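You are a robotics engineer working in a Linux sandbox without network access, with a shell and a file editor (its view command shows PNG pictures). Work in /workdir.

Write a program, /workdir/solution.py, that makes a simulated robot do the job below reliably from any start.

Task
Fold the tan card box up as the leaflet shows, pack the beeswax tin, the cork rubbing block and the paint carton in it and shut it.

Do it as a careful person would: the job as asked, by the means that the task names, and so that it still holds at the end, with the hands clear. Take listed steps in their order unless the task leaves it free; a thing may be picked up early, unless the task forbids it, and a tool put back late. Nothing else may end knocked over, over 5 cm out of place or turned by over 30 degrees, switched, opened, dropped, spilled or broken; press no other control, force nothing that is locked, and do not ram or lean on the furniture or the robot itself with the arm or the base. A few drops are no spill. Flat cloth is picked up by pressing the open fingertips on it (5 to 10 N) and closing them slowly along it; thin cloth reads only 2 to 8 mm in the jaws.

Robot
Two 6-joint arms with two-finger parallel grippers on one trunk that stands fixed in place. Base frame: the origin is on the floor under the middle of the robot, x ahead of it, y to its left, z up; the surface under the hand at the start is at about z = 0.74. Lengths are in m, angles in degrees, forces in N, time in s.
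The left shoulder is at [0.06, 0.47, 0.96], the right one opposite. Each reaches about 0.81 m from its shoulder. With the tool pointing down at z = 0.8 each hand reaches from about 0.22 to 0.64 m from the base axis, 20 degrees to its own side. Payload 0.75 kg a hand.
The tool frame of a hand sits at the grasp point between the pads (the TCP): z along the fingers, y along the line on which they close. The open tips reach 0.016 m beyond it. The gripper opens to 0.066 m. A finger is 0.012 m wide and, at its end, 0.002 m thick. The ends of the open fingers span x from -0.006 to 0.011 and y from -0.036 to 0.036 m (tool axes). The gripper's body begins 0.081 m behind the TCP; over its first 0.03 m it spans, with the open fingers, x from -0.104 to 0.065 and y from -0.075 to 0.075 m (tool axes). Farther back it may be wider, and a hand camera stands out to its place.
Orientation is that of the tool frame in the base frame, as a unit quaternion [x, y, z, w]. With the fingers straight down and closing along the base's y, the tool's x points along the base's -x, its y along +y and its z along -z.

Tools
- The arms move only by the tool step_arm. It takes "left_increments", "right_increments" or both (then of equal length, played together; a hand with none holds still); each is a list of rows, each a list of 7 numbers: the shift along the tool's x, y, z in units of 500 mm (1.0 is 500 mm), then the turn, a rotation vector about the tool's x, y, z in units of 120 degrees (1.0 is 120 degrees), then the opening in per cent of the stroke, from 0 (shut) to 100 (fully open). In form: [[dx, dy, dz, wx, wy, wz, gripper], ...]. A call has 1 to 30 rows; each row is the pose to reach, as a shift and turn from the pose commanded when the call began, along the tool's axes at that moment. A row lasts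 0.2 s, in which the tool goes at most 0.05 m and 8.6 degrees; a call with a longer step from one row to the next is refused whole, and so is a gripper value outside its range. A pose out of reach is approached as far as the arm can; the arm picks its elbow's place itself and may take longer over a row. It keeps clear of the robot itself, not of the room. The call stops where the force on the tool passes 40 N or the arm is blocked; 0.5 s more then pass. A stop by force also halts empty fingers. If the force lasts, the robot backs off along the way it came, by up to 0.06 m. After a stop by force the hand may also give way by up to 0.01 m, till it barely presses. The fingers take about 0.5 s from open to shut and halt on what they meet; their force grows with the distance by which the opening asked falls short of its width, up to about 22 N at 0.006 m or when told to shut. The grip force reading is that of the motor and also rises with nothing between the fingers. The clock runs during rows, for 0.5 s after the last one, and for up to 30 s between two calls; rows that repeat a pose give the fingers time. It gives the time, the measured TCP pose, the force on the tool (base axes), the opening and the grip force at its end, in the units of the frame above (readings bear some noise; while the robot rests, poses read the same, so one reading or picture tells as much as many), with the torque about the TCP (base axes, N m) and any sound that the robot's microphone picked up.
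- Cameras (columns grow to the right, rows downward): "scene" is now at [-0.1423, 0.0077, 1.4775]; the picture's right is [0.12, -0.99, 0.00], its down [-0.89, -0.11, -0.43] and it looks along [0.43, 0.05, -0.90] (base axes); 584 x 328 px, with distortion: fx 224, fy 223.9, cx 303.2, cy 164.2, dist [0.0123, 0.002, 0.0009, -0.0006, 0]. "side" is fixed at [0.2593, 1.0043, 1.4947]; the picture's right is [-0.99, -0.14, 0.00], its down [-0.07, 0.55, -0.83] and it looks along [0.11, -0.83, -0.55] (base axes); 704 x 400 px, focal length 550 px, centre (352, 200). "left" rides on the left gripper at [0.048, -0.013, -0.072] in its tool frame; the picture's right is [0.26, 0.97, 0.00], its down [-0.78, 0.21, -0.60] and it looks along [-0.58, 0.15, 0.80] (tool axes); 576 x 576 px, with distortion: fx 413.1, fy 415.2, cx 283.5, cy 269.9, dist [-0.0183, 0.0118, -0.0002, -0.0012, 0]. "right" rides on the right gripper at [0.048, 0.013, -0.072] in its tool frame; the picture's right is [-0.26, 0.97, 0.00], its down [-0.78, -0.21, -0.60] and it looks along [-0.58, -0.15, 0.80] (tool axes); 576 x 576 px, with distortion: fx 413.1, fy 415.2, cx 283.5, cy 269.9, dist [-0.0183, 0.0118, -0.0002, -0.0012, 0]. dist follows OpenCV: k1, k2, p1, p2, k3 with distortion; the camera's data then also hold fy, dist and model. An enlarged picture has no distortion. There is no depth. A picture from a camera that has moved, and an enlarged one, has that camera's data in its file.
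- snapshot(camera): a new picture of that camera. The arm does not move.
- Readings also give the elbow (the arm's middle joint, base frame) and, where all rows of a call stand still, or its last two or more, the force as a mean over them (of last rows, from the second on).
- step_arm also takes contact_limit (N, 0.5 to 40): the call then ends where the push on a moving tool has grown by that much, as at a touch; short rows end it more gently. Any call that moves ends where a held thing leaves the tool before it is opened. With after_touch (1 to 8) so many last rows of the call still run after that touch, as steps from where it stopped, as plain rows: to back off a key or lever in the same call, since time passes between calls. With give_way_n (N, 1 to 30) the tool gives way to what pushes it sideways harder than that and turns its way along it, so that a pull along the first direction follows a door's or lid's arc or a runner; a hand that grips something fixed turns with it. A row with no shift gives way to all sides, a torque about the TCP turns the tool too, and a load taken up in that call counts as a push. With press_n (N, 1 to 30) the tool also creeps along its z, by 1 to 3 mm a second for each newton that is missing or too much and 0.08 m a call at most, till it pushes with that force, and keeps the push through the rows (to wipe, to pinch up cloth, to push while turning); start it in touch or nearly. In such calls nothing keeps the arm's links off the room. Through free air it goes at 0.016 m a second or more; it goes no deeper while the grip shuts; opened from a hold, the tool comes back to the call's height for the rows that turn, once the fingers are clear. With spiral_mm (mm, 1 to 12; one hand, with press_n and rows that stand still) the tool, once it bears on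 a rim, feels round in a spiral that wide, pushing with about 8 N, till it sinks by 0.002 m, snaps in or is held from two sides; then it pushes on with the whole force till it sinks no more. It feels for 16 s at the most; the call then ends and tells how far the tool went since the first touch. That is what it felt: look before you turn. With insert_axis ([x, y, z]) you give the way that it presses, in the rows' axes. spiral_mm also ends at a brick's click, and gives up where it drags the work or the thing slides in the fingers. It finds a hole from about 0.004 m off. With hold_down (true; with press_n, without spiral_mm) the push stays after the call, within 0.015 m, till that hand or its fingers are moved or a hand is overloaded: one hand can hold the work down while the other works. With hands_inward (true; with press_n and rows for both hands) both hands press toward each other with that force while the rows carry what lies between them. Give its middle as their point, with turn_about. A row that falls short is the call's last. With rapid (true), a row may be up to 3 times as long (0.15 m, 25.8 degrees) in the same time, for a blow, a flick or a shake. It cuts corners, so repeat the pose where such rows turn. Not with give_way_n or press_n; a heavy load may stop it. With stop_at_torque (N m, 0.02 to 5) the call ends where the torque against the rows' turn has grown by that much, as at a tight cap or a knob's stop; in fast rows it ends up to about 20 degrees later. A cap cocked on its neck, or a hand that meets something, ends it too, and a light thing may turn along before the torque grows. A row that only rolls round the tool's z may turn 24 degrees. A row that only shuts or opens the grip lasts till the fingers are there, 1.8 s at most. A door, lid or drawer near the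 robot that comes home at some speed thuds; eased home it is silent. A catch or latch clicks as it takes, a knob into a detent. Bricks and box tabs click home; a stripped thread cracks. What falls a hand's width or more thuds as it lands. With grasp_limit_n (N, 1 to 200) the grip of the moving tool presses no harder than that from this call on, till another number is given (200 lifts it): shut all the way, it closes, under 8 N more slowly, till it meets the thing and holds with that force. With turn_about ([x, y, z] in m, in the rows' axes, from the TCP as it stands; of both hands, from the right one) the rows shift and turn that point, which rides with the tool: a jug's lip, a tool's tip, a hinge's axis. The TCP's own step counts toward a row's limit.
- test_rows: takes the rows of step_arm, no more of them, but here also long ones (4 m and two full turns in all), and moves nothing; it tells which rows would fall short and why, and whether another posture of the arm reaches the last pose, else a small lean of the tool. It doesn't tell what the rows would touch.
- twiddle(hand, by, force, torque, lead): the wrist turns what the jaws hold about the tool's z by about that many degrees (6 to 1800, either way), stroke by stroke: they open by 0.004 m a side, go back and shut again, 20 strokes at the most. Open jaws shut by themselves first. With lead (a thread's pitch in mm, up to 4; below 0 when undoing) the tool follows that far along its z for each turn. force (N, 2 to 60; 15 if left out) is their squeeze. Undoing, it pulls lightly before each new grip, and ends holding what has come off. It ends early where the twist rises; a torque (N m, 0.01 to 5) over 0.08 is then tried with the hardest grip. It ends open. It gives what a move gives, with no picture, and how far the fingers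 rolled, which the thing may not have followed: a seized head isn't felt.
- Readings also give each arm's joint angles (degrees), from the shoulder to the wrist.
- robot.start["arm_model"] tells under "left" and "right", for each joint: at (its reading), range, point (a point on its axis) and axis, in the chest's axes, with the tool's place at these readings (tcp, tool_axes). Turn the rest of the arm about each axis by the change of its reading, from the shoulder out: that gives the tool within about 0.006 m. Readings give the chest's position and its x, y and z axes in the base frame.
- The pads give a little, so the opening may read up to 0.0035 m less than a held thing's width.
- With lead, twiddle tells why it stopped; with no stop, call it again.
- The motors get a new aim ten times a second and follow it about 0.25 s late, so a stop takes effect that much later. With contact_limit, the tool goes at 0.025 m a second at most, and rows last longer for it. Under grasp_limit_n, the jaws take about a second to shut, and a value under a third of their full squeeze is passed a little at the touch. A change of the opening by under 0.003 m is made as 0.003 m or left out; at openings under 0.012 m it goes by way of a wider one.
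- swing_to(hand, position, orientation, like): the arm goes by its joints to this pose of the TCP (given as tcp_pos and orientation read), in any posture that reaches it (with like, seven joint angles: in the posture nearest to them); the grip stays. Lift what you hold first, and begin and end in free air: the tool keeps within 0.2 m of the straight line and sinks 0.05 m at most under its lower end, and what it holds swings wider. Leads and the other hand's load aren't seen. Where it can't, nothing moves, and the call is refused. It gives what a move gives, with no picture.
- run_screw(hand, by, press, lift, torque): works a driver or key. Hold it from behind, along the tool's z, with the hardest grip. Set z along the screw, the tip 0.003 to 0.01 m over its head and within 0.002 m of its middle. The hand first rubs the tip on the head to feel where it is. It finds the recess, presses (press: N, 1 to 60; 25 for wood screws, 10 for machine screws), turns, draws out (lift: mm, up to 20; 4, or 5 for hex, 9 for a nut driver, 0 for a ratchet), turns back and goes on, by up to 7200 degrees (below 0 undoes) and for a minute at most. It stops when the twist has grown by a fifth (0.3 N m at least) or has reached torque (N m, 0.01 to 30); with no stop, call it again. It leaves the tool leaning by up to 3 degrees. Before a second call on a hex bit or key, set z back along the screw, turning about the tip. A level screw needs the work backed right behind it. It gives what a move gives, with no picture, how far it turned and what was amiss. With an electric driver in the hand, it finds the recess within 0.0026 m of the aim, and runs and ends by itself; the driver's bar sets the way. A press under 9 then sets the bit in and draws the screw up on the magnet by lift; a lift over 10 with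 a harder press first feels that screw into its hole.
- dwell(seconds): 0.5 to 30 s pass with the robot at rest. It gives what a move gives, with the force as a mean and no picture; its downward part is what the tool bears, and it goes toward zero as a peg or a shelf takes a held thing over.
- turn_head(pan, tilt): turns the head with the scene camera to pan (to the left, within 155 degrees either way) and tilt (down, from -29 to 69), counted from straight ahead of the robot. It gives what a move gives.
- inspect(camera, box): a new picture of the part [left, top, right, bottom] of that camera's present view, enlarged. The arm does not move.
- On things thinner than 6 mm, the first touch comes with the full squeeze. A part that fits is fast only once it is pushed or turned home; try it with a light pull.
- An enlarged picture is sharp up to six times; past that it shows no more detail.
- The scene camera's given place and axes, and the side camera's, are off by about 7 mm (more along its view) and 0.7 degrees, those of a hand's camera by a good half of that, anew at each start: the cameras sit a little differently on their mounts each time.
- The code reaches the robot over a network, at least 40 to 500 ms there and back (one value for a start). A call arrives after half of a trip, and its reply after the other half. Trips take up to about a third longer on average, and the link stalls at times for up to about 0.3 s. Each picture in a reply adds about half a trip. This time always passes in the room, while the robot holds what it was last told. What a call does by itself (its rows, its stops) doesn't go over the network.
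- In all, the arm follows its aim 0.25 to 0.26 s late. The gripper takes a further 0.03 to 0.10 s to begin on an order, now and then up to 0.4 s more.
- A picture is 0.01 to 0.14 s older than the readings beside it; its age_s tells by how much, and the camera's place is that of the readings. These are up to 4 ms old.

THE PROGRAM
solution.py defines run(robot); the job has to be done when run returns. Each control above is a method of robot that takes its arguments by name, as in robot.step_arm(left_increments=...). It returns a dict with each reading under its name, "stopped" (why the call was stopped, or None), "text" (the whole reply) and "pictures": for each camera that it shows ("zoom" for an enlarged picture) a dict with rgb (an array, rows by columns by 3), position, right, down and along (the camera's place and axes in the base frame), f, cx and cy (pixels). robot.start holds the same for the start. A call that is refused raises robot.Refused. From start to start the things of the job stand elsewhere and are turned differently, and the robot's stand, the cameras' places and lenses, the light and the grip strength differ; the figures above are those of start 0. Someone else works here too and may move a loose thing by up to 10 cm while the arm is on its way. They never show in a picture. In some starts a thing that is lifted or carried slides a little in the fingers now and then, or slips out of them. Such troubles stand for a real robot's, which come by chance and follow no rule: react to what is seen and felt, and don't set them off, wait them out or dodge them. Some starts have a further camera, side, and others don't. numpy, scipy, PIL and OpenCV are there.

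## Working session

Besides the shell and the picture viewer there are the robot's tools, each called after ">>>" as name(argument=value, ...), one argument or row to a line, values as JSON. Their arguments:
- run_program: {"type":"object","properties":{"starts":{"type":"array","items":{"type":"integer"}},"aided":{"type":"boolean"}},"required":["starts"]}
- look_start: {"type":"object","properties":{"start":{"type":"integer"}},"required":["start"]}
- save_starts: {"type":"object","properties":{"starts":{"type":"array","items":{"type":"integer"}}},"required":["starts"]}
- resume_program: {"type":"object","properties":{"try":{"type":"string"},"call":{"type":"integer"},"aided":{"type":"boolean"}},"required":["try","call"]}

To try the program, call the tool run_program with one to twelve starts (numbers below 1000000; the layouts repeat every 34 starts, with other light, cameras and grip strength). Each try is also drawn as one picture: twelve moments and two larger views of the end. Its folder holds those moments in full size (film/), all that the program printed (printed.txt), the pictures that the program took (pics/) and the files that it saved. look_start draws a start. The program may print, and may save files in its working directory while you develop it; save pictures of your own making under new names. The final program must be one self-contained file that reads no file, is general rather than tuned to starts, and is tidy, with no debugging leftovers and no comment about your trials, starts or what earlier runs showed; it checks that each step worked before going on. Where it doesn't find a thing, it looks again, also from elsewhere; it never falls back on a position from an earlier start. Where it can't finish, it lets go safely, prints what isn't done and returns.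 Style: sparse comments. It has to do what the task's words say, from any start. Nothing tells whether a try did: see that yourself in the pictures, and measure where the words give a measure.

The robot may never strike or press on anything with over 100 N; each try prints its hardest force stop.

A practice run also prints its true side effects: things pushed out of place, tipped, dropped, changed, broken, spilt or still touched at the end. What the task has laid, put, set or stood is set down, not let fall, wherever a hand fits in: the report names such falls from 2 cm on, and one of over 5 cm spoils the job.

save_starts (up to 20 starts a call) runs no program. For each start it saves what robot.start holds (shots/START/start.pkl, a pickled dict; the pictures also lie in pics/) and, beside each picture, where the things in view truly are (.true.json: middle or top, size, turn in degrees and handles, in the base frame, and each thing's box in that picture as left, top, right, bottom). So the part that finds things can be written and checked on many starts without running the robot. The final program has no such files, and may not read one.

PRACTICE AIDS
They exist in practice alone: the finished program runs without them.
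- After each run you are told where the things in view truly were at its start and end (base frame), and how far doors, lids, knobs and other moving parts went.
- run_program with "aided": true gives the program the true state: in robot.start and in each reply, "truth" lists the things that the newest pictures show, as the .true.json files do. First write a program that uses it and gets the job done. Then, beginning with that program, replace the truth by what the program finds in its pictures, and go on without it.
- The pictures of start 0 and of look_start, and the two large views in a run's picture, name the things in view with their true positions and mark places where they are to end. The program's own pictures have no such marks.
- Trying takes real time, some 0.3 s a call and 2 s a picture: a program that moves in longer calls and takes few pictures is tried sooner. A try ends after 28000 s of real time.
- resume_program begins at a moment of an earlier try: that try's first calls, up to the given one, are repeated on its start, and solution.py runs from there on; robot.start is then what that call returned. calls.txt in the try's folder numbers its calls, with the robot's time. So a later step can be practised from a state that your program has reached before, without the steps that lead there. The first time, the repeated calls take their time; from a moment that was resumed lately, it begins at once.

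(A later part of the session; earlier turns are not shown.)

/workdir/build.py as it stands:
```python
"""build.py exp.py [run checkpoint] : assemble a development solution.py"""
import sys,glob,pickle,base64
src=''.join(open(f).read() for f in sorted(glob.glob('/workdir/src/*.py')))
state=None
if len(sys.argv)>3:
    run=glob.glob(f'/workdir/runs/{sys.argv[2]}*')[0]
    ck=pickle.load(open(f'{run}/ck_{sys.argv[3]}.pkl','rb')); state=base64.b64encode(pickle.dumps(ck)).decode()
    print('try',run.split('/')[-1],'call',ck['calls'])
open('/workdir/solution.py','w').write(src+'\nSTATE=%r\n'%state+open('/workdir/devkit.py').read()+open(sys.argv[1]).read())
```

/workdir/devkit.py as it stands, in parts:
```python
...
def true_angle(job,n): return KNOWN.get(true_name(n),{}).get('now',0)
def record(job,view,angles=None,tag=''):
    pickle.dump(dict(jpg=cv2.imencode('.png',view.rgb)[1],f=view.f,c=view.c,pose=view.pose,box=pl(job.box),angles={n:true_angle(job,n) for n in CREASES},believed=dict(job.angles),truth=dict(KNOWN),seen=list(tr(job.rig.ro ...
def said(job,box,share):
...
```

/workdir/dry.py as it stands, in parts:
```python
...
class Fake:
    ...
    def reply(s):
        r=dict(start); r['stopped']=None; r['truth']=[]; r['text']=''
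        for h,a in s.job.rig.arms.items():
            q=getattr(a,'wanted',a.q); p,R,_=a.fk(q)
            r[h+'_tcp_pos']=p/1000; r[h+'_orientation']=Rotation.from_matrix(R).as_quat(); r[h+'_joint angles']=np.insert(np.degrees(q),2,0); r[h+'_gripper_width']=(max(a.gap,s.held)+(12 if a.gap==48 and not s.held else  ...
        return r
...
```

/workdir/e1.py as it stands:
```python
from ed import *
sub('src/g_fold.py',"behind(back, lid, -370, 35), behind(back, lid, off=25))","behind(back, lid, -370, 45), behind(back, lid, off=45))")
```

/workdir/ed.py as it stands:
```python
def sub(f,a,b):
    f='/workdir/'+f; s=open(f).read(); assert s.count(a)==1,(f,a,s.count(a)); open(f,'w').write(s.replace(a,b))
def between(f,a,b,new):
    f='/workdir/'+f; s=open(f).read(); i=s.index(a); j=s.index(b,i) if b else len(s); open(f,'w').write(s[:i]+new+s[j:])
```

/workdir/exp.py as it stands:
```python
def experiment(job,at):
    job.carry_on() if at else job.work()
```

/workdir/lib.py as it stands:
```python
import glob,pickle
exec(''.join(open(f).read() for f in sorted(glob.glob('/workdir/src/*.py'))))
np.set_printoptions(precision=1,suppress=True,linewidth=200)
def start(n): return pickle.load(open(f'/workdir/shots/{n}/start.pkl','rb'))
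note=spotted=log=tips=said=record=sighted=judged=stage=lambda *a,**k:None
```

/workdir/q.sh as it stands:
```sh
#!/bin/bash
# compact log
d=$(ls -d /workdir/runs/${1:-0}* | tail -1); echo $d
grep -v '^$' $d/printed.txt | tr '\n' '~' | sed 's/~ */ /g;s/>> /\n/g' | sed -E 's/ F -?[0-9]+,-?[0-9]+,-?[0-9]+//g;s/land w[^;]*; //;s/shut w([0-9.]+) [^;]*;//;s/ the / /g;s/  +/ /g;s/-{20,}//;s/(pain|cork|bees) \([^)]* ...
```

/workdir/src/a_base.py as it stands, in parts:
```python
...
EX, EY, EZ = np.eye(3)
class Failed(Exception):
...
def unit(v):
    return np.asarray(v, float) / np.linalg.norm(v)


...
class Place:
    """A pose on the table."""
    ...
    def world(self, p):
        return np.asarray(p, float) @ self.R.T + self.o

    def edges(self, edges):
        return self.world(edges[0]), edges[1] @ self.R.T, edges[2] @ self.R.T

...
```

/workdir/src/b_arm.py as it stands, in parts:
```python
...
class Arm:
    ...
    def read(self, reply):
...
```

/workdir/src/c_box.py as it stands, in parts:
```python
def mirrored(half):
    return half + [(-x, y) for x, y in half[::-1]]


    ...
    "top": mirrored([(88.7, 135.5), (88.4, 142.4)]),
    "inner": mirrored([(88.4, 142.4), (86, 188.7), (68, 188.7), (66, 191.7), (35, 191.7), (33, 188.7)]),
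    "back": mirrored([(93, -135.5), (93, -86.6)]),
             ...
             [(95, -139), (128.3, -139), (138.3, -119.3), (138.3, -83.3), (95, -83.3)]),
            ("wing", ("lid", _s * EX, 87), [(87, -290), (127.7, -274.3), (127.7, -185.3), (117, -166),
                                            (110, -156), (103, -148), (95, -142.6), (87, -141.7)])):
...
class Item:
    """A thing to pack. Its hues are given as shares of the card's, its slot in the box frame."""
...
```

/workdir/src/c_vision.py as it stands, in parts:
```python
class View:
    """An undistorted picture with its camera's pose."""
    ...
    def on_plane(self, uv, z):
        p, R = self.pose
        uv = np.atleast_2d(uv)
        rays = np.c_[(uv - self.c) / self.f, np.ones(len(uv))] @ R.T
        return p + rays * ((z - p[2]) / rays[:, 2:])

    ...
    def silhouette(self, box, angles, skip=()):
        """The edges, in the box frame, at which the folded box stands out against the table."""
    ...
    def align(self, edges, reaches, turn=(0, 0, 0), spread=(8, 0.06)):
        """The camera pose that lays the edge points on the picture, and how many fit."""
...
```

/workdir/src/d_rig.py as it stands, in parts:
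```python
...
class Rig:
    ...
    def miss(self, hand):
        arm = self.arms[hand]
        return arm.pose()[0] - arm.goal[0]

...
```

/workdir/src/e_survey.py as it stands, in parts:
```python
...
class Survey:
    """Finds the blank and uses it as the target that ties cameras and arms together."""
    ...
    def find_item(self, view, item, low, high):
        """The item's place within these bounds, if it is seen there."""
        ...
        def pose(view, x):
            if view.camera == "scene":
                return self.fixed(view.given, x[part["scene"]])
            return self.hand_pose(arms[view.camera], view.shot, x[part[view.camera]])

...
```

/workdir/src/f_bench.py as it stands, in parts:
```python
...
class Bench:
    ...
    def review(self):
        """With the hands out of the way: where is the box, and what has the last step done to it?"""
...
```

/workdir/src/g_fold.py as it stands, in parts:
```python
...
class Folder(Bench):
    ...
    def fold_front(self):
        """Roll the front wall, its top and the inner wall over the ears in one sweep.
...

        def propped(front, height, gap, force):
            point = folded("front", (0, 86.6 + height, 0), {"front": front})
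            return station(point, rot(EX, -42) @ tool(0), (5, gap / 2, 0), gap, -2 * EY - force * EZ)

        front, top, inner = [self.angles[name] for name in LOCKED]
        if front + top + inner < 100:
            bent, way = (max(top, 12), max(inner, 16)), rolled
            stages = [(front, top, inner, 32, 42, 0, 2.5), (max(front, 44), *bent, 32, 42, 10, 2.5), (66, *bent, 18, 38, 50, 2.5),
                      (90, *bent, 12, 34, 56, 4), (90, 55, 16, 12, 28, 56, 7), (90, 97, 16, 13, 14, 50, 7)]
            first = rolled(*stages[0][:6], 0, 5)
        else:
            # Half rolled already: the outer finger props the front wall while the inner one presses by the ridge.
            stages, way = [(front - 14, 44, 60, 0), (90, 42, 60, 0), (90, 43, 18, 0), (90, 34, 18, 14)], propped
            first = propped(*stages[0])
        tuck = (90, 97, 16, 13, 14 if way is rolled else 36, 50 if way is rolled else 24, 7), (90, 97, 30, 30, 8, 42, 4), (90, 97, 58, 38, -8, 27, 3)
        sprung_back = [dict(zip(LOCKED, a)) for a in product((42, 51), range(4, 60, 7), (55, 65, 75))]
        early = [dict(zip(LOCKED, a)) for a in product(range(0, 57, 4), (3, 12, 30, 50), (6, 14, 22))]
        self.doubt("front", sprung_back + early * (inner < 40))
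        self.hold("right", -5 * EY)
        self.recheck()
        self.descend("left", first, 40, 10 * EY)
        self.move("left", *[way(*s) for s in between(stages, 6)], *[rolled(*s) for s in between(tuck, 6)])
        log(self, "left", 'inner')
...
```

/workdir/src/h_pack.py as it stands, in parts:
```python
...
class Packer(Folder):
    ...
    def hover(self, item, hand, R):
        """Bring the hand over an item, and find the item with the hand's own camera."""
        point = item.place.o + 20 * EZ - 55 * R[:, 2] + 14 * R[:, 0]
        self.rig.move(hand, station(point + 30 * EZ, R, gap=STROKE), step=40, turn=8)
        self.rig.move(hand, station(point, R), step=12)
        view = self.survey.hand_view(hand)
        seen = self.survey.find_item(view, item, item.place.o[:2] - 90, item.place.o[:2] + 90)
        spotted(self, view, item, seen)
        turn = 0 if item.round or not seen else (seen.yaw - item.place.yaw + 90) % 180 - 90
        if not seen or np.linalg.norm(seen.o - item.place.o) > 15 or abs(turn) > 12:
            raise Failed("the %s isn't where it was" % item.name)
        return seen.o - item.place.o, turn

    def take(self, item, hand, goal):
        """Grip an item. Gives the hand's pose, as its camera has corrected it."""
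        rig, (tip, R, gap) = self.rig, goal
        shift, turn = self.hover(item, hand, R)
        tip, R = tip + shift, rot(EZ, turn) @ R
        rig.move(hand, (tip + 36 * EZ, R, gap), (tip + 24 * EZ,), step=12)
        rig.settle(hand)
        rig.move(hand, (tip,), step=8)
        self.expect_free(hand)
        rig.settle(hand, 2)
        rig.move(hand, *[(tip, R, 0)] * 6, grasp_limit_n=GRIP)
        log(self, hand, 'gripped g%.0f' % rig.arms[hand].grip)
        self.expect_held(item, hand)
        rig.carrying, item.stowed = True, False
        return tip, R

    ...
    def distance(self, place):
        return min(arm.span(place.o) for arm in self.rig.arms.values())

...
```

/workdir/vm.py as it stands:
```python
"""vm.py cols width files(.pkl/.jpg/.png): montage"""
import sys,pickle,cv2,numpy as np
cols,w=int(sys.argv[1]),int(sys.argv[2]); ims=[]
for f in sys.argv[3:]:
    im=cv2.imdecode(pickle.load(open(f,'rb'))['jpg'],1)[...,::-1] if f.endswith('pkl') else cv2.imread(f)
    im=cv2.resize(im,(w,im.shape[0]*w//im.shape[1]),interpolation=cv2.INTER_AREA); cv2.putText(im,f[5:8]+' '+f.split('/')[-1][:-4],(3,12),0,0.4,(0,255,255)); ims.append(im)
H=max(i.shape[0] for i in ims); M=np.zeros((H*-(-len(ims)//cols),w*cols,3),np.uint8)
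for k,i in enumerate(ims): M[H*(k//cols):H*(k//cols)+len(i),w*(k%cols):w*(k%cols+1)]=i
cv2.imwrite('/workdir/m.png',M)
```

```bash
cd /workdir; ./q.sh 092_start1033 300 | head -42 | grep -n -i -E "trouble|stop|end|aside|moving" ; ./q.sh 092_start1048 300 | grep -n -i -E "trouble|stop|end|aside|moving" | cut -c1-330
```

```text
2:(swing left [ 0.5 -0.4 2.1]) (swing right [ 0.2 -0.4 3.1]) 309 241 125 179 246 133 114 173 143 57 185 65 88 309 [1.0, 1.0, 1.0, 1.0, 1.0, 1.0, 1.0, 1.0, 0.8, 1.0, 1.0] [reloc err [-8.9 -2. -0. ] 1.00] end -297.0 #35 
3:moving aside PC slide PC left (24, 0, 0) 560 pressed m 0,1,2 w16 dragged m 5,1,3 w16 = (303,95,8.0) #46 
4:moving aside CB slide CB left (48, 0, 0) 560 pressed m 0,-1,2 w15 dragged m 0,0,-2 w16 = (303,95,8.0) #59 
5:moving box to fold it = (391,69,1.3) WT=1 #74 
8:moving box to fold it = (396,68,-0.0) WT=0 #114 
10:moving box to fold it = (394,68,-0.1) WT=1 #142 
12:moving box to fold it = (395,68,-0.3) #170 
14:moving box to fold it = (382,68,-0.2) #204 
21:moving box to fold it = (383,70,-0.3) #315 
23:folding front wall Trouble in folding front wall: stopped in row 10 (left hand): force on tool passed its limit at 40 N (the reading (swing left [-3.2 0.5 -2.2]) (swing right [-0.2 -1.3 2.7]) = (380,63,-0.4) front 32(41) top 50(48) inner 22(9) RFE=86 FW=41 WT=48 IW=9 #347 
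24:folding front wall inner m 2,7,10 w44 LS=92 LFE=114 RFE=88 FW=66 WT=30 IW=90 Trouble in folding front wall: stopped in row 1 (left hand): force on tool passed its limit at 40 N (the readings (swing left [-3. 0.6 1.3]) (swing right [1.4 1. 2.1]) = (378,64,-0.6) front 42(42) top 25(40) inner 65(49) RF
35:moving box to pack it = (325,9,-0.9) FL=75 #544 
39:fetching CB slide CB left (-104, 96, 0) [45.0, 0.0] 62 Trouble in fetching CB: CB isn't where it was = (326,8,-0.9) #600 
40:fetching CB slide CB left (-104, 96, 0) [45.0, 0.0] 62 cork (592,-6,-74.0) 0.89 e[ 0. -22.] Trouble in fetching CB: CB isn't where it was = (326,8,-0.9) #607 
41:fetching CB slide CB left (-104, 96, 0) [45.0, 0.0] 62 Trouble in fetching CB: CB isn't where it was = (326,8,-0.9) #614 
42:fetching CB slide CB left (-104, 96, 0) [45.0, 0.0] 62 cork (593,-5,-74.0) 0.89 e[ 1. -21.] Trouble in fetching CB: CB isn't where it was = (326,8,-0.9) #621 
2:(swing left [ 0. -2. 1.8]) (swing right [0.4 0.3 2.3]) 274 203 122 112 214 138 132 160 98 78 180 128 122 274 [1.0, 1.0, 1.0, 0.8, 1.0, 1.0, 1.0, 1.0, 1.0, 1.0, 1.0, 1.0, 1.0] [reloc err [ 0.7 1.1 -0.2] 1.00] end -444.0 #35 
3:moving aside PC slide PC left (32, 0, 0) 560 pressed m -1,0,0 w16 dragged m 2,4,1 w16 = (289,-51,-12.2) #46 
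4:moving aside CB slide CB left (16, 240, 0) [37.0, 0.0] 56 gripped g16 m 1,-1,0 w40 skimmed m 1,-1,1 w40 = (289,-51,-12.2) #61 
5:moving aside BT slide BT right (56, 64, 0) [14.0, 45.0] 66.0 gripped g14 m -1,-1,-1 w52 {right hand out of reach, approached as far as arm can: row 16 (row 16: arm can't take that pose from this posture; short by 0.004 m and 4.0 degrees)} (short 0.004) skimmed m -9,-15,3 w52 (swing right [-1.3 -3.7 
6:moving aside BT slide BT right (16, 8, 0) [36.0, 45.0] 66.0 gripped g16 m 0,2,0 w52 {right hand out of reach, approached as far as arm can: row 5 (row 5: arm can't take that pose from this posture; short by 0.013 m and 1.0 degrees)} (short 0.013) Trouble in moving aside BT: right hand fell short of 
7:moving box to fold it = (391,41,-4.1) WT=1 #103 
10:moving aside CB slide CB left (16, 0, 0) 560 pressed m -1,1,-2 w16 dragged m 0,0,2 w16 = (405,37,-4.4) #138 
11:moving box to fold it = (397,46,0.0) #153 
13:moving box to fold it = (380,45,-0.1) #187 
20:moving box to fold it = (378,44,0.5) #300 
32:moving box to pack it = (323,6,-0.5) FL=76 #489 
35:packing BT gripped g14 m -2,-1,-3 w52 Trouble in packing BT: stopped in row 6 (right hand): held thing left tool; commanded pose is now (swing left [ 0.4 -0. 3.3]) (swing right [-1.7 0.1 4. ]) = (323,6,-0.4) #540 cork None 0.61 true [0.36, -0.032, 0.753] 
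36:packing BT gripped g0 m 0,0,0 w21 Trouble in packing BT: BT isn't in fingers = (323,6,-0.4) #553 cork None 0.63 true [0.36, -0.032, 0.753] 
```

```bash
cd /workdir; ./q.sh 092_start1033 700 | sed -n 6,27p; cd runs/092_start1033; ls | grep -E "hand|view" | tr '\n' ' '
```

```text
lifting near side sight 142 [ 0. -0.2 -0.9] up from 62 ff0 m 3,0,-2 w46 = (396,68,0.7) near side 4(0) #86 
lifting near side sight 155 [-0.1 0.3 0.7] up from 61 ff0 m 3,0,-2 w46 = (404,66,0.0) near side 2(0) #99 
moving box to fold it = (396,68,-0.0) WT=0 #114 
lifting near side sight 152 [ 0.2 0.1 -0.4] up from 61 ff0 m 5,-1,-3 w44 RS=1 = (403,66,-0.4) near side 6(2) #127 
moving box to fold it = (394,68,-0.1) WT=1 #142 
lifting near side sight 154 [-0.5 -1.3 0.1] up from 62 ff7 m 1,0,0 w58 RS=39 = (405,65,-0.7) near side 20(18) #155 
moving box to fold it = (395,68,-0.3) #170 
folding near side held m 2,-2,-1 w66 RS=151 RFE=-45 RBE=-45 = (394,67,-0.4) near side 89(90) near front ear -22(-23) near back ear -22(-23) RFE=-23 #189 
moving box to fold it = (382,68,-0.2) #204 
lifting far side sight 100 [-2.8 0.5 -5. ] up from 58 ff8 m 0,1,1 w55 LS=40 RS=90 RBE=-23 = (374,67,0.7) far side 20(19) #219 
folding far side held m 3,-2,-1 w65 LS=144 LFE=-22 LBE=-22 = (372,68,2.0) far side 88(86) far front ear -6(-8) far back ear -8(-8) LFE=-8 #239 
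folding near front ear sight 58 [ 0.6 -0.5 0.3] held m 0,-1,1 w11 LS=86 RS=80 RFE=144 LBE=-8 = (371,66,1.8) near side 80(79) near front ear 84(86) RFE=86 #256 
folding far front ear sight 41 [0.6 1.1 0.1] held m 1,-2,0 w12 LS=80 RS=79 LFE=147 = (370,65,1.8) far side 81(78) far front ear 96(87) LFE=87 #272 
squaring near side pushed m -4,-1,0 w66 LS=78 RS=92 RFE=85 RBE=-22 = (370,65,1.7) near side 90(90) #286 
squaring far side pushed m 3,1,0 w66 LS=92 RS=90 = (368,65,2.5) far side 88(86) #300 
moving box to fold it = (383,70,-0.3) #315 
lifting inner wall sight 36 [-5.6 -2.9 5.6] up from 58 ff7 m 1,0,1 w56 LS=86 WT=21 IW=20 = (384,63,-0.2) inner 14(6) WT=7 IW=6 #331 
folding front wall Trouble in folding front wall: stopped in row 10 (left hand): force on tool passed its limit at 40 N (the reading (swing left [-3.2 0.5 -2.2]) (swing right [-0.2 -1.3 2.7]) = (380,63,-0.4) front 32(41) top 50(48) inner 22(9) RFE=86 FW=41 WT=48 IW=9 #347 
folding front wall inner m 2,7,10 w44 LS=92 LFE=114 RFE=88 FW=66 WT=30 IW=90 Trouble in folding front wall: stopped in row 1 (left hand): force on tool passed its limit at 40 N (the readings (swing left [-3. 0.6 1.3]) (swing right [1.4 1. 2.1]) = (378,64,-0.6) front 42(42) top 25(40) inner 65(49) RFE=86 FW=42 WT=40 IW=49 #367 
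folding front wall inner m -1,3,-1 w27 LS=89 RS=89 LFE=90 RFE=90 FW=88 WT=83 IW=81 (slipped off) shut g33 m 3,-1,4 w9 LS=88 FW=90 WT=68 IW=112 open m 2,-3,4 w29 LS=89 WT=75 IW=104 (swing left [-1.4 -0.7 2.2]) (swing right [ 0.1 -3.7 0.7]) = (378,65,-1.3) front 89(90) top 86(75) inner 94(104) #391 
seating front wall [heard click, click] pressed m -1,1,1 w50 WT=83 IW=96 = (378,66,-1.1) FW=89 #401 
folding near back ear sight 102 [-3. -2.4 -5.4] held m 2,2,-1 w11 RBE=146 = (377,66,-0.9) near side 89(89) near back ear 87(87) #418 
hand077.jpg hand089.jpg hand117.jpg hand145.jpg hand207.jpg hand247.jpg hand264.jpg hand318.jpg hand409.jpg hand426.jpg hand440.jpg hand471.jpg hand503.jpg view036.pkl view039.pkl view046.pkl view047.pkl view050.pkl view059.pkl view060.pkl view069.pkl view074.pkl view077.pkl view086.pkl view089.pkl view099.pkl view100.pkl view109.pkl view114.pkl view117.pkl view127.pkl view128.pkl view137.pkl view142.pkl view145.pkl view155.pkl view156.pkl view165.pkl view170.pkl view175.pkl view189.pkl view190.pkl view199.pkl view204.pkl view207.pkl view219.pkl view224.pkl view239.pkl view244.pkl view247.pkl view256.pkl view261.pkl view264.pkl view272.pkl view277.pkl view286.pkl view291.pkl view300.pkl view301.pkl view310.pkl view315.pkl view318.pkl view331.pkl view336.pkl view347.pkl view348.pkl view353.pkl view367.pkl view368.pkl view373.pkl view391.pkl view401.pkl view406.pkl view409.pkl view418.pkl view423.pkl view426.pkl view437.pkl view440.pkl view451.pkl view456.pkl view468.pkl view471.pkl view484.pkl view489.pkl view500.pkl view503.pkl view513.pkl view518.pkl view530.pkl view539.pkl view544.pkl view545.pkl view548.pkl view555.pkl view561.pkl view562.pkl view565.pkl view571.pkl view572.pkl view575.pkl view584.pkl view593.pkl view594.pkl view597.pkl view600.pkl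 view601.pkl view604.pkl view607.pkl view608.pkl view611.pkl view614.pkl view615.pkl view618.pkl view621.pkl view622.pkl view625.pkl view628.pkl view629.pkl view632.pkl view635.pkl view636.pkl view639.pkl view642.pkl view643.pkl view646.pkl view649.pkl view650.pkl 
```

```bash
cd /workdir; ls runs/092_start1028 | grep hand | tr '\n' ' '; python3 vm.py 4 400 runs/092_start1033/hand318.jpg runs/092_start1028/hand255.jpg runs/092_start1028/hand269.jpg runs/092_start1033/view597.pkl
```

```text
hand090.jpg hand154.jpg hand194.jpg hand211.jpg hand255.jpg hand269.jpg hand338.jpg hand357.jpg hand371.jpg hand416.jpg hand450.jpg hand618.jpg hand652.jpg 
```

View /workdir/m.png

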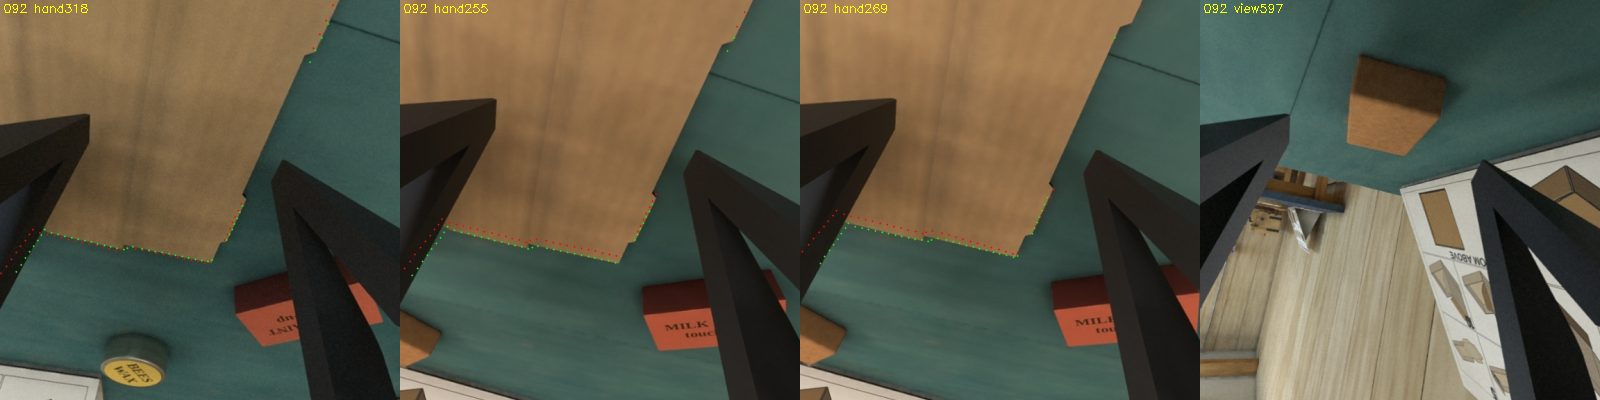

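```bash
cd /workdir; cat > t4.py <<'E'
exec(open('lib.py').read())
import sys,time
def load(f):
    d=pickle.load(open(f,'rb')); p,Rm=d['pose']
    return d,View(dict(f=d['f'][0],fy=d['f'][1],cx=d['c'][0],cy=d['c'][1],rgb=cv2.imdecode(d['jpg'],1),position=p/1000,right=Rm[:,0],down=Rm[:,1],along=Rm[:,2]),d['camera'])
items=[Item("paint carton", 75, 42, (-0.3, 0.58), (34, 26)),Item("cork rubbing block", 70, 40, (0.66, 0.94), (34, -33), rough=True),Item("beeswax tin", 53, 53, (1.07, 1.6), (-44, 0))]
for f in sorted(glob.glob('runs/09[0-2]*/view*.pkl')):
    d=pickle.load(open(f,'rb'))
    if d['tag']!='items' or d['camera']=='scene' or ('1033' in f and int(f[-7:-4])>605): continue
    d,v=load(f); sv=Survey(None); sv.card_hue=d['hue']; p,R=v.pose
    c=v.on_plane([(288,170)],760)[0]
    it=min(items,key=lambda i:np.linalg.norm(np.array(d['truth'][i.name]['centre'][:2])*1000-c[:2])); t=np.array(d['truth'][it.name]['centre'])*1000
    out=[]
    for dz in(-12,-8,-4,0,4,8,12):
        v.pose=p+dz*EZ,R; s=sv.find_item(v,it,t[:2]-90,t[:2]+90); out.append((sv.score,dz,(s.o-t)[:2] if s else None))
    b=max(out,key=lambda o:o[0])
    print(f[5:22],f[-7:-4],it.name[:4],d['camera'][0],'ang%.0f'%np.degrees(np.arccos(-R[2,2])),' '.join('%.0f'%(100*o[0]) for o in out),'dz0',out[3][2],'best',b[1],b[2])
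E
time python3 t4.py
```

```text
090_start1021/vie 038 cork l ang67 85 91 95 97 96 91 83 dz0 [ 1. -5.] best 0 [ 1. -5.]
090_start1021/vie 432 pain l ang37 79 85 92 96 95 91 86 dz0 [ 3. -7.] best 0 [ 3. -7.]
090_start1021/vie 456 bees r ang67 86 94 99 100 99 97 95 dz0 [-1. -4.] best 0 [-1. -4.]
090_start1021/vie 469 bees r ang36 88 94 98 99 100 99 97 dz0 [-2. -4.] best 4 [ 0. -3.]
090_start1021/vie 493 cork l ang79 72 80 90 96 92 81 74 dz0 [ 6. -7.] best 0 [ 6. -7.]
090_start1021/vie 508 cork l ang37 78 84 90 95 97 95 91 dz0 [ 1. -5.] best 4 [ 3. -5.]
090_start1023/vie 038 pain l ang66 82 88 93 98 97 91 83 dz0 [ 4. -5.] best 0 [ 4. -5.]
090_start1023/vie 052 bees r ang48 87 93 98 100 100 99 97 dz0 [ 4. -3.] best 4 [ 6. -2.]
090_start1023/vie 452 bees r ang36 87 93 98 100 100 99 99 dz0 [ 4. -3.] best 4 [ 4. -1.]
090_start1023/vie 473 cork r ang62 80 86 92 97 99 95 89 dz0 [ 1. -5.] best 4 [ 6. -2.]
090_start1023/vie 484 cork r ang37 76 82 87 93 97 96 93 dz0 [ 3. -3.] best 4 [ 3. -1.]
090_start1023/vie 505 pain l ang74 80 87 93 98 95 85 75 dz0 [ 5. -5.] best 0 [ 5. -5.]
090_start1023/vie 517 pain l ang37 78 84 89 94 95 92 90 dz0 [ 6. -5.] best 4 [ 5. -7.]
090_start1024/vie 038 pain l ang64 82 88 92 95 96 91 85 dz0 [ 2. -3.] best 4 [ 7. -5.]
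090_start1024/vie 048 cork l ang65 84 89 94 97 99 95 89 dz0 [ 1. -1.] best 4 [ 7. -6.]
090_start1024/vie 102 pain l ang45 79 85 91 94 96 93 89 dz0 [ 3. -3.] best 4 [ 6. -4.]
090_start1024/vie 448 pain l ang37 79 85 91 96 96 94 90 dz0 [ 3. -4.] best 4 [ 5. -2.]
090_start1024/vie 470 bees r ang71 82 91 98 100 99 98 95 dz0 [ 2. -3.] best 0 [ 2. -3.]
090_start1024/vie 482 bees r ang36 90 96 99 100 100 99 97 dz0 [ 3. -2.] best 0 [ 3. -2.]
091_start1024/vie 504 cork l ang78 70 84 93 98 96 87 75 dz0 [ 1. -1.] best 0 [ 1. -1.]
091_start1024/vie 515 cork l ang63 73 84 91 96 99 96 91 dz0 [ 2. -2.] best 4 [ 7. -6.]
091_start1024/vie 527 cork l ang37 81 85 90 95 98 97 94 dz0 [ 5. -3.] best 4 [ 5. -6.]
092_start1022/vie 039 pain l ang45 79 86 90 95 95 92 88 dz0 [-2. -3.] best 4 [ 0. -4.]
092_start1022/vie 091 pain l ang45 81 87 93 97 96 92 87 dz0 [-2. -3.] best 0 [-2. -3.]
092_start1022/vie 436 pain l ang37 81 87 92 96 97 93 88 dz0 [-2. -4.] best 4 [ 1. -4.]
092_start1022/vie 460 bees r ang54 83 88 94 99 100 99 98 dz0 [-2.  1.] best 4 [1. 2.]
092_start1022/vie 471 bees r ang36 81 86 92 97 99 99 99 dz0 [-1.  1.] best 8 [2. 3.]
092_start1022/vie 492 cork l ang70 88 93 97 99 97 90 83 dz0 [-4. -3.] best 0 [-4. -3.]
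092_start1022/vie 503 cork l ang37 79 85 91 95 97 96 92 dz0 [-4. -2.] best 4 [-4. -5.]
092_start1028/vie 039 pain l ang45 90 94 96 97 93 89 85 dz0 [ 6. -3.] best 0 [ 6. -3.]
092_start1028/vie 052 cork l ang49 87 91 94 98 98 95 90 dz0 [ 1. -3.] best 4 [ 4. -5.]
092_start1028/vie 063 bees r ang66 84 91 97 100 100 98 96 dz0 [3. 2.] best 0 [3. 2.]
092_start1028/vie 528 pain l ang36 88 94 97 96 93 89 85 dz0 [ 6. -4.] best -4 [ 4. -2.]
092_start1028/vie 548 cork l ang60 80 86 91 96 98 95 90 dz0 [-1. -2.] best 4 [ 4. -4.]
092_start1028/vie 560 cork l ang37 75 81 86 91 92 90 87 dz0 [ 4. -4.] best 4 [ 5. -2.]
092_start1028/vie 585 bees r ang76 76 86 95 100 100 98 96 dz0 [5. 4.] best 0 [5. 4.]
092_start1028/vie 595 bees r ang37 87 93 97 99 99 97 95 dz0 [1. 2.] best 0 [1. 2.]
092_start1033/vie 039 pain l ang45 84 90 95 97 97 94 90 dz0 [-9. -2.] best 0 [-9. -2.]
092_start1033/vie 050 cork l ang64 92 96 98 98 93 86 80 dz0 [-2. -7.] best -4 [-7. -3.]
092_start1033/vie 548 pain l ang36 81 86 93 96 96 93 89 dz0 [-8. -2.] best 0 [-8. -2.]
092_start1033/vie 565 bees l ang60 90 98 100 100 99 97 95 dz0 [-3. -4.] best 0 [-3. -4.]
092_start1033/vie 575 bees l ang36 92 97 99 99 99 97 96 dz0 [-6. -4.] best 0 [-6. -4.]
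092_start1033/vie 597 cork l ang81 78 88 96 91 79 74 70 dz0 [  0. -20.] best -4 [-4. -8.]
092_start1033/vie 604 cork l ang81 79 89 97 89 79 74 70 dz0 [  0. -22.] best -4 [-4. -9.]
092_start1048/vie 039 pain l ang58 85 91 95 97 96 92 86 dz0 [-1.  4.] best 0 [-1.  4.]
092_start1048/vie 050 cork l ang71 71 79 86 93 97 91 83 dz0 [-1.  3.] best 4 [7. 5.]
092_start1048/vie 065 bees r ang50 79 85 92 97 99 99 99 dz0 [1. 3.] best 8 [6. 6.]
092_start1048/vie 080 bees r ang72 71 85 93 98 100 99 97 dz0 [1. 3.] best 4 [7. 7.]
092_start1048/vie 132 cork l ang45 77 83 89 93 95 94 91 dz0 [-2.  5.] best 4 [1. 4.]
092_start1048/vie 493 cork l ang36 77 83 88 93 97 98 93 dz0 [-2.  3.] best 8 [2. 5.]
092_start1048/vie 514 bees r ang72 74 87 94 98 100 98 97 dz0 [1. 2.] best 4 [7. 6.]
092_start1048/vie 528 bees r ang37 79 85 90 94 97 98 98 dz0 [0. 2.] best 8 [-1.  5.]
092_start1048/vie 544 bees r ang37 81 87 92 97 99 99 98 dz0 [0. 0.] best 8 [1. 3.]
092_start1048/vie 557 pain l ang67 85 92 95 98 96 90 80 dz0 [-1.  4.] best 0 [-1.  4.]
092_start1048/vie 567 pain l ang37 76 82 88 94 96 93 90 dz0 [0. 4.] best 4 [1. 2.]
092_start1048/vie 589 bees r ang71 81 88 95 99 100 98 96 dz0 [2. 3.] best 4 [7. 6.]
092_start1048/vie 600 bees r ang37 81 86 92 97 99 99 98 dz0 [1. 2.] best 4 [2. 4.]
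real	0m24.084s
user	0m23.494s
sys	0m0.236s
```

```bash
cd /workdir; python3 - <<'E'
from ed import *
c='src/c_box.py'
sub(c,"""    "inner": mirrored([(88.4, 142.4), (86, 188.7), (68, 188.7), (66, 191.7), (35, 191.7), (33, 188.7)]),""","""    "inner": mirrored([(88.4, 142.4), (86, 188.7)]),""")
sub(c,"""            ("wing", (""","""            ("tab", ("inner", EY, 188.7), [(33, 188.7), (68, 188.7), (66, 191.7), (35, 191.7)]),
            ("wing", (""")
h='src/h_pack.py'
between(h,"        turn = 0 if item.round or not seen","    def take(",'''        turn = 0 if item.round or not seen else (seen.yaw - item.place.yaw + 90) % 180 - 90
        if not seen or np.linalg.norm(seen.o - item.place.o) > 32 or abs(turn) > 14:
            raise Failed("the %s isn't where it was" % item.name)
        # The flatter the line of sight, the less it tells of the distance.
        shift, ahead = seen.o - item.place.o, unit(item.place.o + item.HEIGHT * EZ - view.pose[0]) * (1, 1, 0)
        shift -= 0.8 * (shift @ ahead) * ahead
        if np.linalg.norm(shift) > 16:
            raise Failed("the %s has moved" % item.name)
        return shift, turn

''')
E
cat x1.py; grep -n "def true_name" -A4 devkit.py; cat > t5.py <<'E'
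exec(open('t4.py').read().split('items=')[0])
for f in sorted(glob.glob('runs/09[0-2]*/view*.pkl')):
    d=pickle.load(open(f,'rb'))
    if d['tag']!='hand': continue
    a=d['believed']
    if not(a['far front ear']>50 and a['front']<10): continue
    d,v=load(f); box=Place(*d['box'][1:]); p0,R0=v.pose
    e=box.edges(v.silhouette(box,a,())); (p,R),n=v.align(e,(30,20,12,8,5,3),spread=(4,0.012))
    tip=box.world((0,159,70)); shift=p+R@R0.T@(tip-p0)-tip
    print(f[5:18],f[-7:-4],n,shift@box.R,a['inner'],d['angles']['inner'])
E
python3 t5.py; grep -h "lifting the inner" runs/09[0-2]*/printed.txt | cut -c1-60
```

```text
def angles(job):
    return ' '.join('%s %.1f'%(k,true_angle(job,n)) for k,n in (('FW','front'),('WT','top'),('IW','inner'),('LS','far side'),('RS','near side'),('LE','far front ear'),('RE','near front ear')))
def experiment(job,at):
    move=job.move
    def m(hand,*st,**k):
        if len(st)<20: return move(hand,*st,**k)
        for i in range(0,len(st),3):
            move(hand,*st[i:i+3],**k); print(i+3,'m',job.rig.miss(hand)@job.box.R,angles(job))
    job.move=m
    pass
    job.angles["inner"]=65; print(job.offset,angles(job)); job.fold_front(); job.review(); job.seat_front(); job.review()
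77:def true_name(n):
78-    if n in FULL: return 'tan card box '+FULL[n]
79-    a,b=n.split(' ',1); return 'tan card box %s %s'%(LONG[a],'lid wing' if b=='wing' else b)
80-def true_angle(job,n): return KNOWN.get(true_name(n),{}).get('now',0)
81-def record(job,view,angles=None,tag=''):
090_start1021 240 54 [-1.8 -0.8  1. ] 0 -0.0
090_start1023 256 55 [-2.7 -0.9 -0.2] 0 -0.0
090_start1023 269 53 [-2.7 -1.6  0.4] 2 1.0
090_start1024 264 55 [ 0.4 -1.7  1.4] 0 -0.0
092_start1022 252 55 [-1.7 -0.7  0.2] 0 -0.0
092_start1028 255 48 [-8.5 -0.4  0.9] 0 -0.0
092_start1028 269 43 [-17.2  -1.7  -3.5] 6 0.5
092_start1033 318 56 [-8.1 -1.1  1.9] 0 -0.0
092_start1048 303 55 [-1.5 -2.4  1.8] 0 -0.0
>> lifting the inner wall sight 34 [-1.6 -1.1  1.3] land w66
>> lifting the inner wall sight 35 [-2.8 -1.5  0.4] land w66
>> lifting the inner wall sight 33 [-2.7 -1.7  0.3] land w66
>> lifting the inner wall sight 35 [ 0.7 -2.1  1.8] land w65
>> lifting the inner wall sight 35 [-1.7 -1.2  0.3] land w65
>> lifting the inner wall sight 27 [-8.  -1.2  1.8] land w65
>> lifting the inner wall sight 20 [-11.6  -0.6   6.8] land 
>> lifting the inner wall sight 36 [-5.6 -2.9  5.6] land w66
>> lifting the inner wall sight 34 [-1.  -2.9  2.2] land w65
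```

```bash
cd /workdir; cat > x1.py <<'E'
def angles(job):
    return ' '.join('%s %.0f'%(k,true_angle(job,n)) for k,n in (('FW','front'),('WT','top'),('IW','inner'),('LS','far side'),('RS','near side'),('LE','far front ear'),('RE','near front ear')))
def experiment(job,at):
    move=job.move
    def m(hand,*st,**k):
        if len(st)<20: return move(hand,*st,**k)
        move(hand,*st[:18],**k)
        for i in range(18,len(st),2):
            move(hand,*st[i:i+2],**k); print(i+2,'m',job.rig.miss(hand)@job.box.R,'F',np.array(job.rig.reply['left_contact_force'])@job.box.R,'way',job.rig.arms[hand].way,angles(job))
    job.move=m
    print(job.offset,angles(job)); job.fold_front(); job.review()
E
python3 build.py x1.py 092_start1033 331; grep -A14 "^331" runs/092_start1033/calls.txt | cut -c1-200
```

```text
try 092_start1033 call 331
331 583.0 s inspect
332 587.1 s step_arm
333 588.9 s step_arm
334 590.1 s step_arm
335 590.9 s step_arm
336 590.9 s inspect
337 593.2 s step_arm
338 594.8 s step_arm
339 595.8 s step_arm
340 602.5 s step_arm
341 604.8 s step_arm
342 606.6 s step_arm
343 608.4 s step_arm
344 613.0 s step_arm
345 613.8 s swing_to
```

>>> resume_program(
  try="092_start1033",
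  call=331,
  aided=true,
)

```text
start 1033: the program ran to its end; ended at 610 s after 18 calls; force stops 1, the hardest at 40 N; side effects: kit is still touched; kit inner is still touched; picture: runs/093_start1033/film.png
truly, at the start (base frame, m): tan card box middle [0.312, 0.097, 0.741], turned -172.0 degrees; beeswax tin middle [0.608, 0.234, 0.75], turned 35.0 degrees; tan card box inside top [0.312, 0.095, 0.743], turned -172.0 degrees; cork rubbing block middle [0.536, 0.008, 0.75], turned -74.0 degrees; paint carton middle [0.453, 0.323, 0.75], turned -46.0 degrees; tan card box back wall middle [0.327, -0.013, 0.741], turned to -0.0 degrees (shut 90.0, open 0.0); tan card box left back ear middle [0.442, 0.003, 0.741], turned to 0.0 degrees (shut 90.0, open 0.0); tan card box lid middle [0.341, -0.118, 0.741], turned to 0.0 degrees (shut 90.0, open 0.0); tan card box left lid wing middle [0.447, -0.107, 0.741], turned to 0.0 degrees (shut 90.0, open 0.0); tan card box left side middle [0.427, 0.113, 0.741], turned to 0.0 degrees (shut 90.0, open 0.0); tan card box right back ear middle [0.212, -0.029, 0.741], turned to 0.0 degrees (shut 90.0, open 0.0); tan card box right lid wing middle [0.237, -0.136, 0.741], turned to 0.0 degrees (shut 90.0, open 0.0); tan card box right side middle [0.197, 0.081, 0.741], turned to 0.0 degrees (shut 90.0, open 0.0); tan card box lid flap middle [0.355, -0.219, 0.741], turned to 0.0 degrees (shut 90.0, open 0.0); tan card box front wall middle [0.296, 0.207, 0.741], turned to -0.0 degrees (shut 90.0, open 0.0); tapered walnut key middle [0.532, 0.461, 0.757], turned -90.0 degrees
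truly, at the end (base frame, m): tan card box middle [0.392, 0.065, 0.741], turned 179.0 degrees; beeswax tin middle [0.608, 0.234, 0.75], turned 35.0 degrees; tan card box inside top [0.392, 0.064, 0.743], turned 179.0 degrees; cork rubbing block middle [0.592, 0.016, 0.75], turned -75.0 degrees; paint carton middle [0.487, 0.324, 0.75], turned -45.0 degrees; tan card box wall top middle [0.393, 0.158, 0.79], turned to 89.0 degrees (shut 90.0, open 0.0); tan card box inner wall middle [0.393, 0.13, 0.788], turned to 18.4 degrees (shut 90.0, open 0.0); tan card box front wall middle [0.393, 0.157, 0.766], turned to 79.2 degrees (shut 90.0, open 0.0); tan card box back wall middle [0.391, -0.046, 0.742], turned to 0.2 degrees (shut 90.0, open 0.0); tan card box left front ear middle [0.456, 0.139, 0.765], turned to 108.7 degrees (shut 90.0, open 0.0); tan card box right front ear middle [0.33, 0.14, 0.765], turned to 109.3 degrees (shut 90.0, open 0.0); tan card box right side middle [0.302, 0.066, 0.766], turned to 92.0 degrees (shut 90.0, open 0.0); tan card box left side middle [0.483, 0.065, 0.766], turned to 92.0 degrees (shut 90.0, open 0.0); tan card box left back ear middle [0.486, -0.046, 0.766], turned to -8.0 degrees (shut 90.0, open 0.0); tan card box right back ear middle [0.29, -0.042, 0.766], turned to -22.5 degrees (shut 90.0, open 0.0); tan card box lid middle [0.39, -0.152, 0.742], turned to -0.2 degrees (shut 90.0, open 0.0)
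truly, parts that move: tan card box back wall turns from 90 (shut) to 0 (open) degrees: -0 at the start, -0.3 to 0.2 on the way, 0.2 at the end; tan card box left back ear turns from 90 (shut) to 0 (open) degrees: 0 at the start, -21.7 to 0.2 on the way, -8 at the end; tan card box lid turns from 90 (shut) to 0 (open) degrees: 0 at the start, -0.2 to 0.2 on the way, -0.2 at the end; tan card box left lid wing turns from 90 (shut) to 0 (open) degrees: 0 at the start, 0 to 0.3 on the way, 0.2 at the end; tan card box left side turns from 90 (shut) to 0 (open) degrees: 0 at the start, 0 to 144 on the way, 92 at the end; tan card box right back ear turns from 90 (shut) to 0 (open) degrees: 0 at the start, -45.2 to 0.3 on the way, -22.5 at the end; tan card box right lid wing turns from 90 (shut) to 0 (open) degrees: 0 at the start, 0 to 0.3 on the way, 0.3 at the end; tan card box right side turns from 90 (shut) to 0 (open) degrees: 0 at the start, 0 to 150.8 on the way, 92 at the end
{'left': array([-5.6, -2.9, -0. ]), 'right': array([0., 0., 0.])} FW -0 WT 7 IW 6 LS 86 RS 90 LE 87 RE 85
20 m [ 1.5 -1.8  3.7] F [-5.5  6.   8.1] way [ 1.  1. -1. -1. -1.  1.] FW 74 WT 48 IW 19 LS 86 RS 88 LE 88 RE 88
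22 m [ 1.3 -1.8  2.6] F [-4.1  5.5  7.2] way [ 1.  1. -1. -1. -1.  1.] FW 74 WT 58 IW 19 LS 86 RS 88 LE 88 RE 88
24 m [1.3 0.7 0.8] F [-4.7  4.8  7.1] way [ 1.  1. -1. -1. -1.  1.] FW 72 WT 72 IW 19 LS 86 RS 88 LE 87 RE 88
26 m [1.2 1.7 0.5] F [-5.7  5.4  7.9] way [ 1.  1. -1. -1.  1.  1.] FW 71 WT 81 IW 19 LS 86 RS 88 LE 89 RE 88
28 m [1.4 3.3 1. ] F [-7.1  6.8 10.9] way [ 1.  1. -1. -1.  1.  1.] FW 70 WT 90 IW 19 LS 90 RS 90 LE 88 RE 88
30 m [1.5 3.9 5.4] F [-9.6 10.6 17.2] way [ 1.  1. -1. -1.  1.  1.] FW 70 WT 90 IW 20 LS 90 RS 90 LE 89 RE 89
32 m [2.1 6.9 9.1] F [-14.6  17.7  23.9] way [ 1.  1. -1. -1.  1.  1.] FW 70 WT 89 IW 21 LS 90 RS 90 LE 89 RE 89
34 m [ 2.5  4.7 11.8] F [-15.8  17.7  25.3] way [ 1.  1. -1. -1.  1.  1.] FW 79 WT 89 IW 19 LS 92 RS 92 LE 109 RE 109

FAILED stopped in row 2 (left hand): the force on the tool passed its limit at 40 N (the readings ['experiment:1827', 'fold_front:1187', 'm:1825'] box=392,65,-1 LS=92 RS=92 LFE=109 RFE=109 LBE=-8 RBE=-22 FW=79 WT=89 IW=18
clock 610 real 61 cpu 1
```

```bash
cd /workdir; python3 - <<'E'
from ed import *
g='src/g_fold.py'
sub(g,"""(66, *bent, 18, 38, 50, 2.5),
                      (90, *bent, 12, 34, 56, 4), (90, 55, 16, 12, 28, 56, 7),""","""(66, top + 3, 10, 10, 38, 50, 2.5),
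                      (90, top + 3, 10, 2, 34, 56, 5), (90, 55, 14, 9, 28, 56, 7),""")
E
sed -i 's/move(hand,\*st\[:18\],\*\*k)/move(hand,*st[:12],**k)/; s/range(18,len(st),2)/range(12,len(st),3)/; s/st\[i:i+2\]/st[i:i+3]/; s/print(i+2/print(i+3/; s/,.way.,job.rig.arms\[hand\].way//' x1.py; python3 build.py x1.py 092_start1033 331
```

```text
try 092_start1033 call 331
```

>>> resume_program(
  try="092_start1033",
  call=331,
  aided=true,
)

```text
start 1033: the program ran to its end; ended at 608 s after 16 calls; force stops 1, the hardest at 40 N; side effects: kit is still touched; kit inner is still touched; picture: runs/094_start1033/film.png
truly, at the start (base frame, m): tan card box middle [0.312, 0.097, 0.741], turned -172.0 degrees; beeswax tin middle [0.608, 0.234, 0.75], turned 35.0 degrees; tan card box inside top [0.312, 0.095, 0.743], turned -172.0 degrees; cork rubbing block middle [0.536, 0.008, 0.75], turned -74.0 degrees; paint carton middle [0.453, 0.323, 0.75], turned -46.0 degrees; tan card box back wall middle [0.327, -0.013, 0.741], turned to -0.0 degrees (shut 90.0, open 0.0); tan card box left back ear middle [0.442, 0.003, 0.741], turned to 0.0 degrees (shut 90.0, open 0.0); tan card box lid middle [0.341, -0.118, 0.741], turned to 0.0 degrees (shut 90.0, open 0.0); tan card box left lid wing middle [0.447, -0.107, 0.741], turned to 0.0 degrees (shut 90.0, open 0.0); tan card box left side middle [0.427, 0.113, 0.741], turned to 0.0 degrees (shut 90.0, open 0.0); tan card box right back ear middle [0.212, -0.029, 0.741], turned to 0.0 degrees (shut 90.0, open 0.0); tan card box right lid wing middle [0.237, -0.136, 0.741], turned to 0.0 degrees (shut 90.0, open 0.0); tan card box right side middle [0.197, 0.081, 0.741], turned to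 0.0 degrees (shut 90.0, open 0.0); tan card box lid flap middle [0.355, -0.219, 0.741], turned to 0.0 degrees (shut 90.0, open 0.0); tan card box front wall middle [0.296, 0.207, 0.741], turned to -0.0 degrees (shut 90.0, open 0.0); tapered walnut key middle [0.532, 0.461, 0.757], turned -90.0 degrees
truly, at the end (base frame, m): tan card box middle [0.393, 0.065, 0.741], turned 179.0 degrees; beeswax tin middle [0.608, 0.234, 0.75], turned 35.0 degrees; tan card box inside top [0.393, 0.063, 0.743], turned 179.0 degrees; cork rubbing block middle [0.592, 0.016, 0.75], turned -75.0 degrees; paint carton middle [0.487, 0.324, 0.75], turned -45.0 degrees; tan card box wall top middle [0.394, 0.147, 0.792], turned to 70.2 degrees (shut 90.0, open 0.0); tan card box front wall middle [0.394, 0.151, 0.766], turned to 90.9 degrees (shut 90.0, open 0.0); tan card box inner wall middle [0.393, 0.12, 0.795], turned to 12.8 degrees (shut 90.0, open 0.0); tan card box back wall middle [0.391, -0.046, 0.742], turned to 0.1 degrees (shut 90.0, open 0.0); tan card box left front ear middle [0.458, 0.142, 0.768], turned to 99.6 degrees (shut 90.0, open 0.0); tan card box right front ear middle [0.33, 0.143, 0.767], turned to 101.2 degrees (shut 90.0, open 0.0); tan card box right side middle [0.3, 0.066, 0.766], turned to 88.0 degrees (shut 90.0, open 0.0); tan card box left side middle [0.486, 0.064, 0.766], turned to 85.8 degrees (shut 90.0, open 0.0); tan card box left back ear middle [0.488, -0.047, 0.766], turned to -8.0 degrees (shut 90.0, open 0.0); tan card box right back ear middle [0.288, -0.042, 0.766], turned to -22.5 degrees (shut 90.0, open 0.0); tan card box lid middle [0.39, -0.152, 0.742], turned to -0.1 degrees (shut 90.0, open 0.0)
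truly, parts that move: tan card box back wall turns from 90 (shut) to 0 (open) degrees: -0 at the start, -0 to 0.2 on the way, 0.1 at the end; tan card box left back ear turns from 90 (shut) to 0 (open) degrees: 0 at the start, -8 to 0 on the way, -8 at the end; tan card box lid turns from 90 (shut) to 0 (open) degrees: 0 at the start, -0.2 to 0 on the way, -0.1 at the end; tan card box left lid wing turns from 90 (shut) to 0 (open) degrees: 0 at the start, 0 to 0.2 on the way, 0.2 at the end; tan card box left side turns from 90 (shut) to 0 (open) degrees: 0 at the start, 0 to 85.8 on the way, 85.8 at the end; tan card box right back ear turns from 90 (shut) to 0 (open) degrees: 0 at the start, -22.5 to 0 on the way, -22.5 at the end; tan card box right lid wing turns from 90 (shut) to 0 (open) degrees: 0 at the start, 0 to 0.3 on the way, 0.3 at the end; tan card box right side turns from 90 (shut) to 0 (open) degrees: 0 at the start, 0 to 90 on the way, 88 at the end
{'left': array([-5.6, -2.9, -0. ]), 'right': array([0., 0., 0.])} FW -0 WT 7 IW 6 LS 86 RS 90 LE 87 RE 85
15 m [ 1.5 -1.2  0.5] F [-6.7  7.   4.5] FW 70 WT 24 IW 12 LS 86 RS 88 LE 87 RE 88
18 m [ 1.1 -2.6  2.6] F [-6.2  6.9  6. ] FW 83 WT 23 IW 11 LS 86 RS 88 LE 89 RE 89
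21 m [ 1.  -0.   0.1] F [ 1.5  2.3 -4.4] FW 88 WT 21 IW 10 LS 86 RS 88 LE 89 RE 90
24 m [0.8 3.2 1.3] F [-6.6 10.2 11.6] FW 91 WT 31 IW 10 LS 86 RS 88 LE 91 RE 90
27 m [0.9 3.5 3.1] F [-8.4  9.6 15. ] FW 91 WT 60 IW 13 LS 85 RS 88 LE 99 RE 102
30 m [1.5 4.7 8.5] F [-14.8  13.1  22.2] FW 91 WT 70 IW 13 LS 86 RS 88 LE 99 RE 102

FAILED stopped in row 3 (left hand): the force on the tool passed its limit at 40 N (the readings ['experiment:1827', 'fold_front:1187', 'm:1825'] box=393,65,-1 LS=86 RS=88 LFE=100 RFE=101 LBE=-8 RBE=-22 FW=91 WT=70 IW=13
clock 608 real 61 cpu 1
```

```bash
cd /workdir; python3 - <<'E'
from ed import *
g='src/g_fold.py'
sub(g,"(90, top + 3, 10, 2, 34, 56, 5), (90, 55, 14, 9, 28, 56, 7), (90, 97, 16, 13, 14, 50, 7)]","(90, top + 3, 10, 3, 34, 56, 5), (90, 55, 14, 16, 28, 56, 5), (90, 97, 16, 17, 14, 50, 7)]")
sub(g,"tuck = (90, 97, 16, 13, 14 if","tuck = (90, 97, 16, 17, 14 if")
E
python3 build.py x1.py 092_start1033 331
```

```text
try 092_start1033 call 331
```

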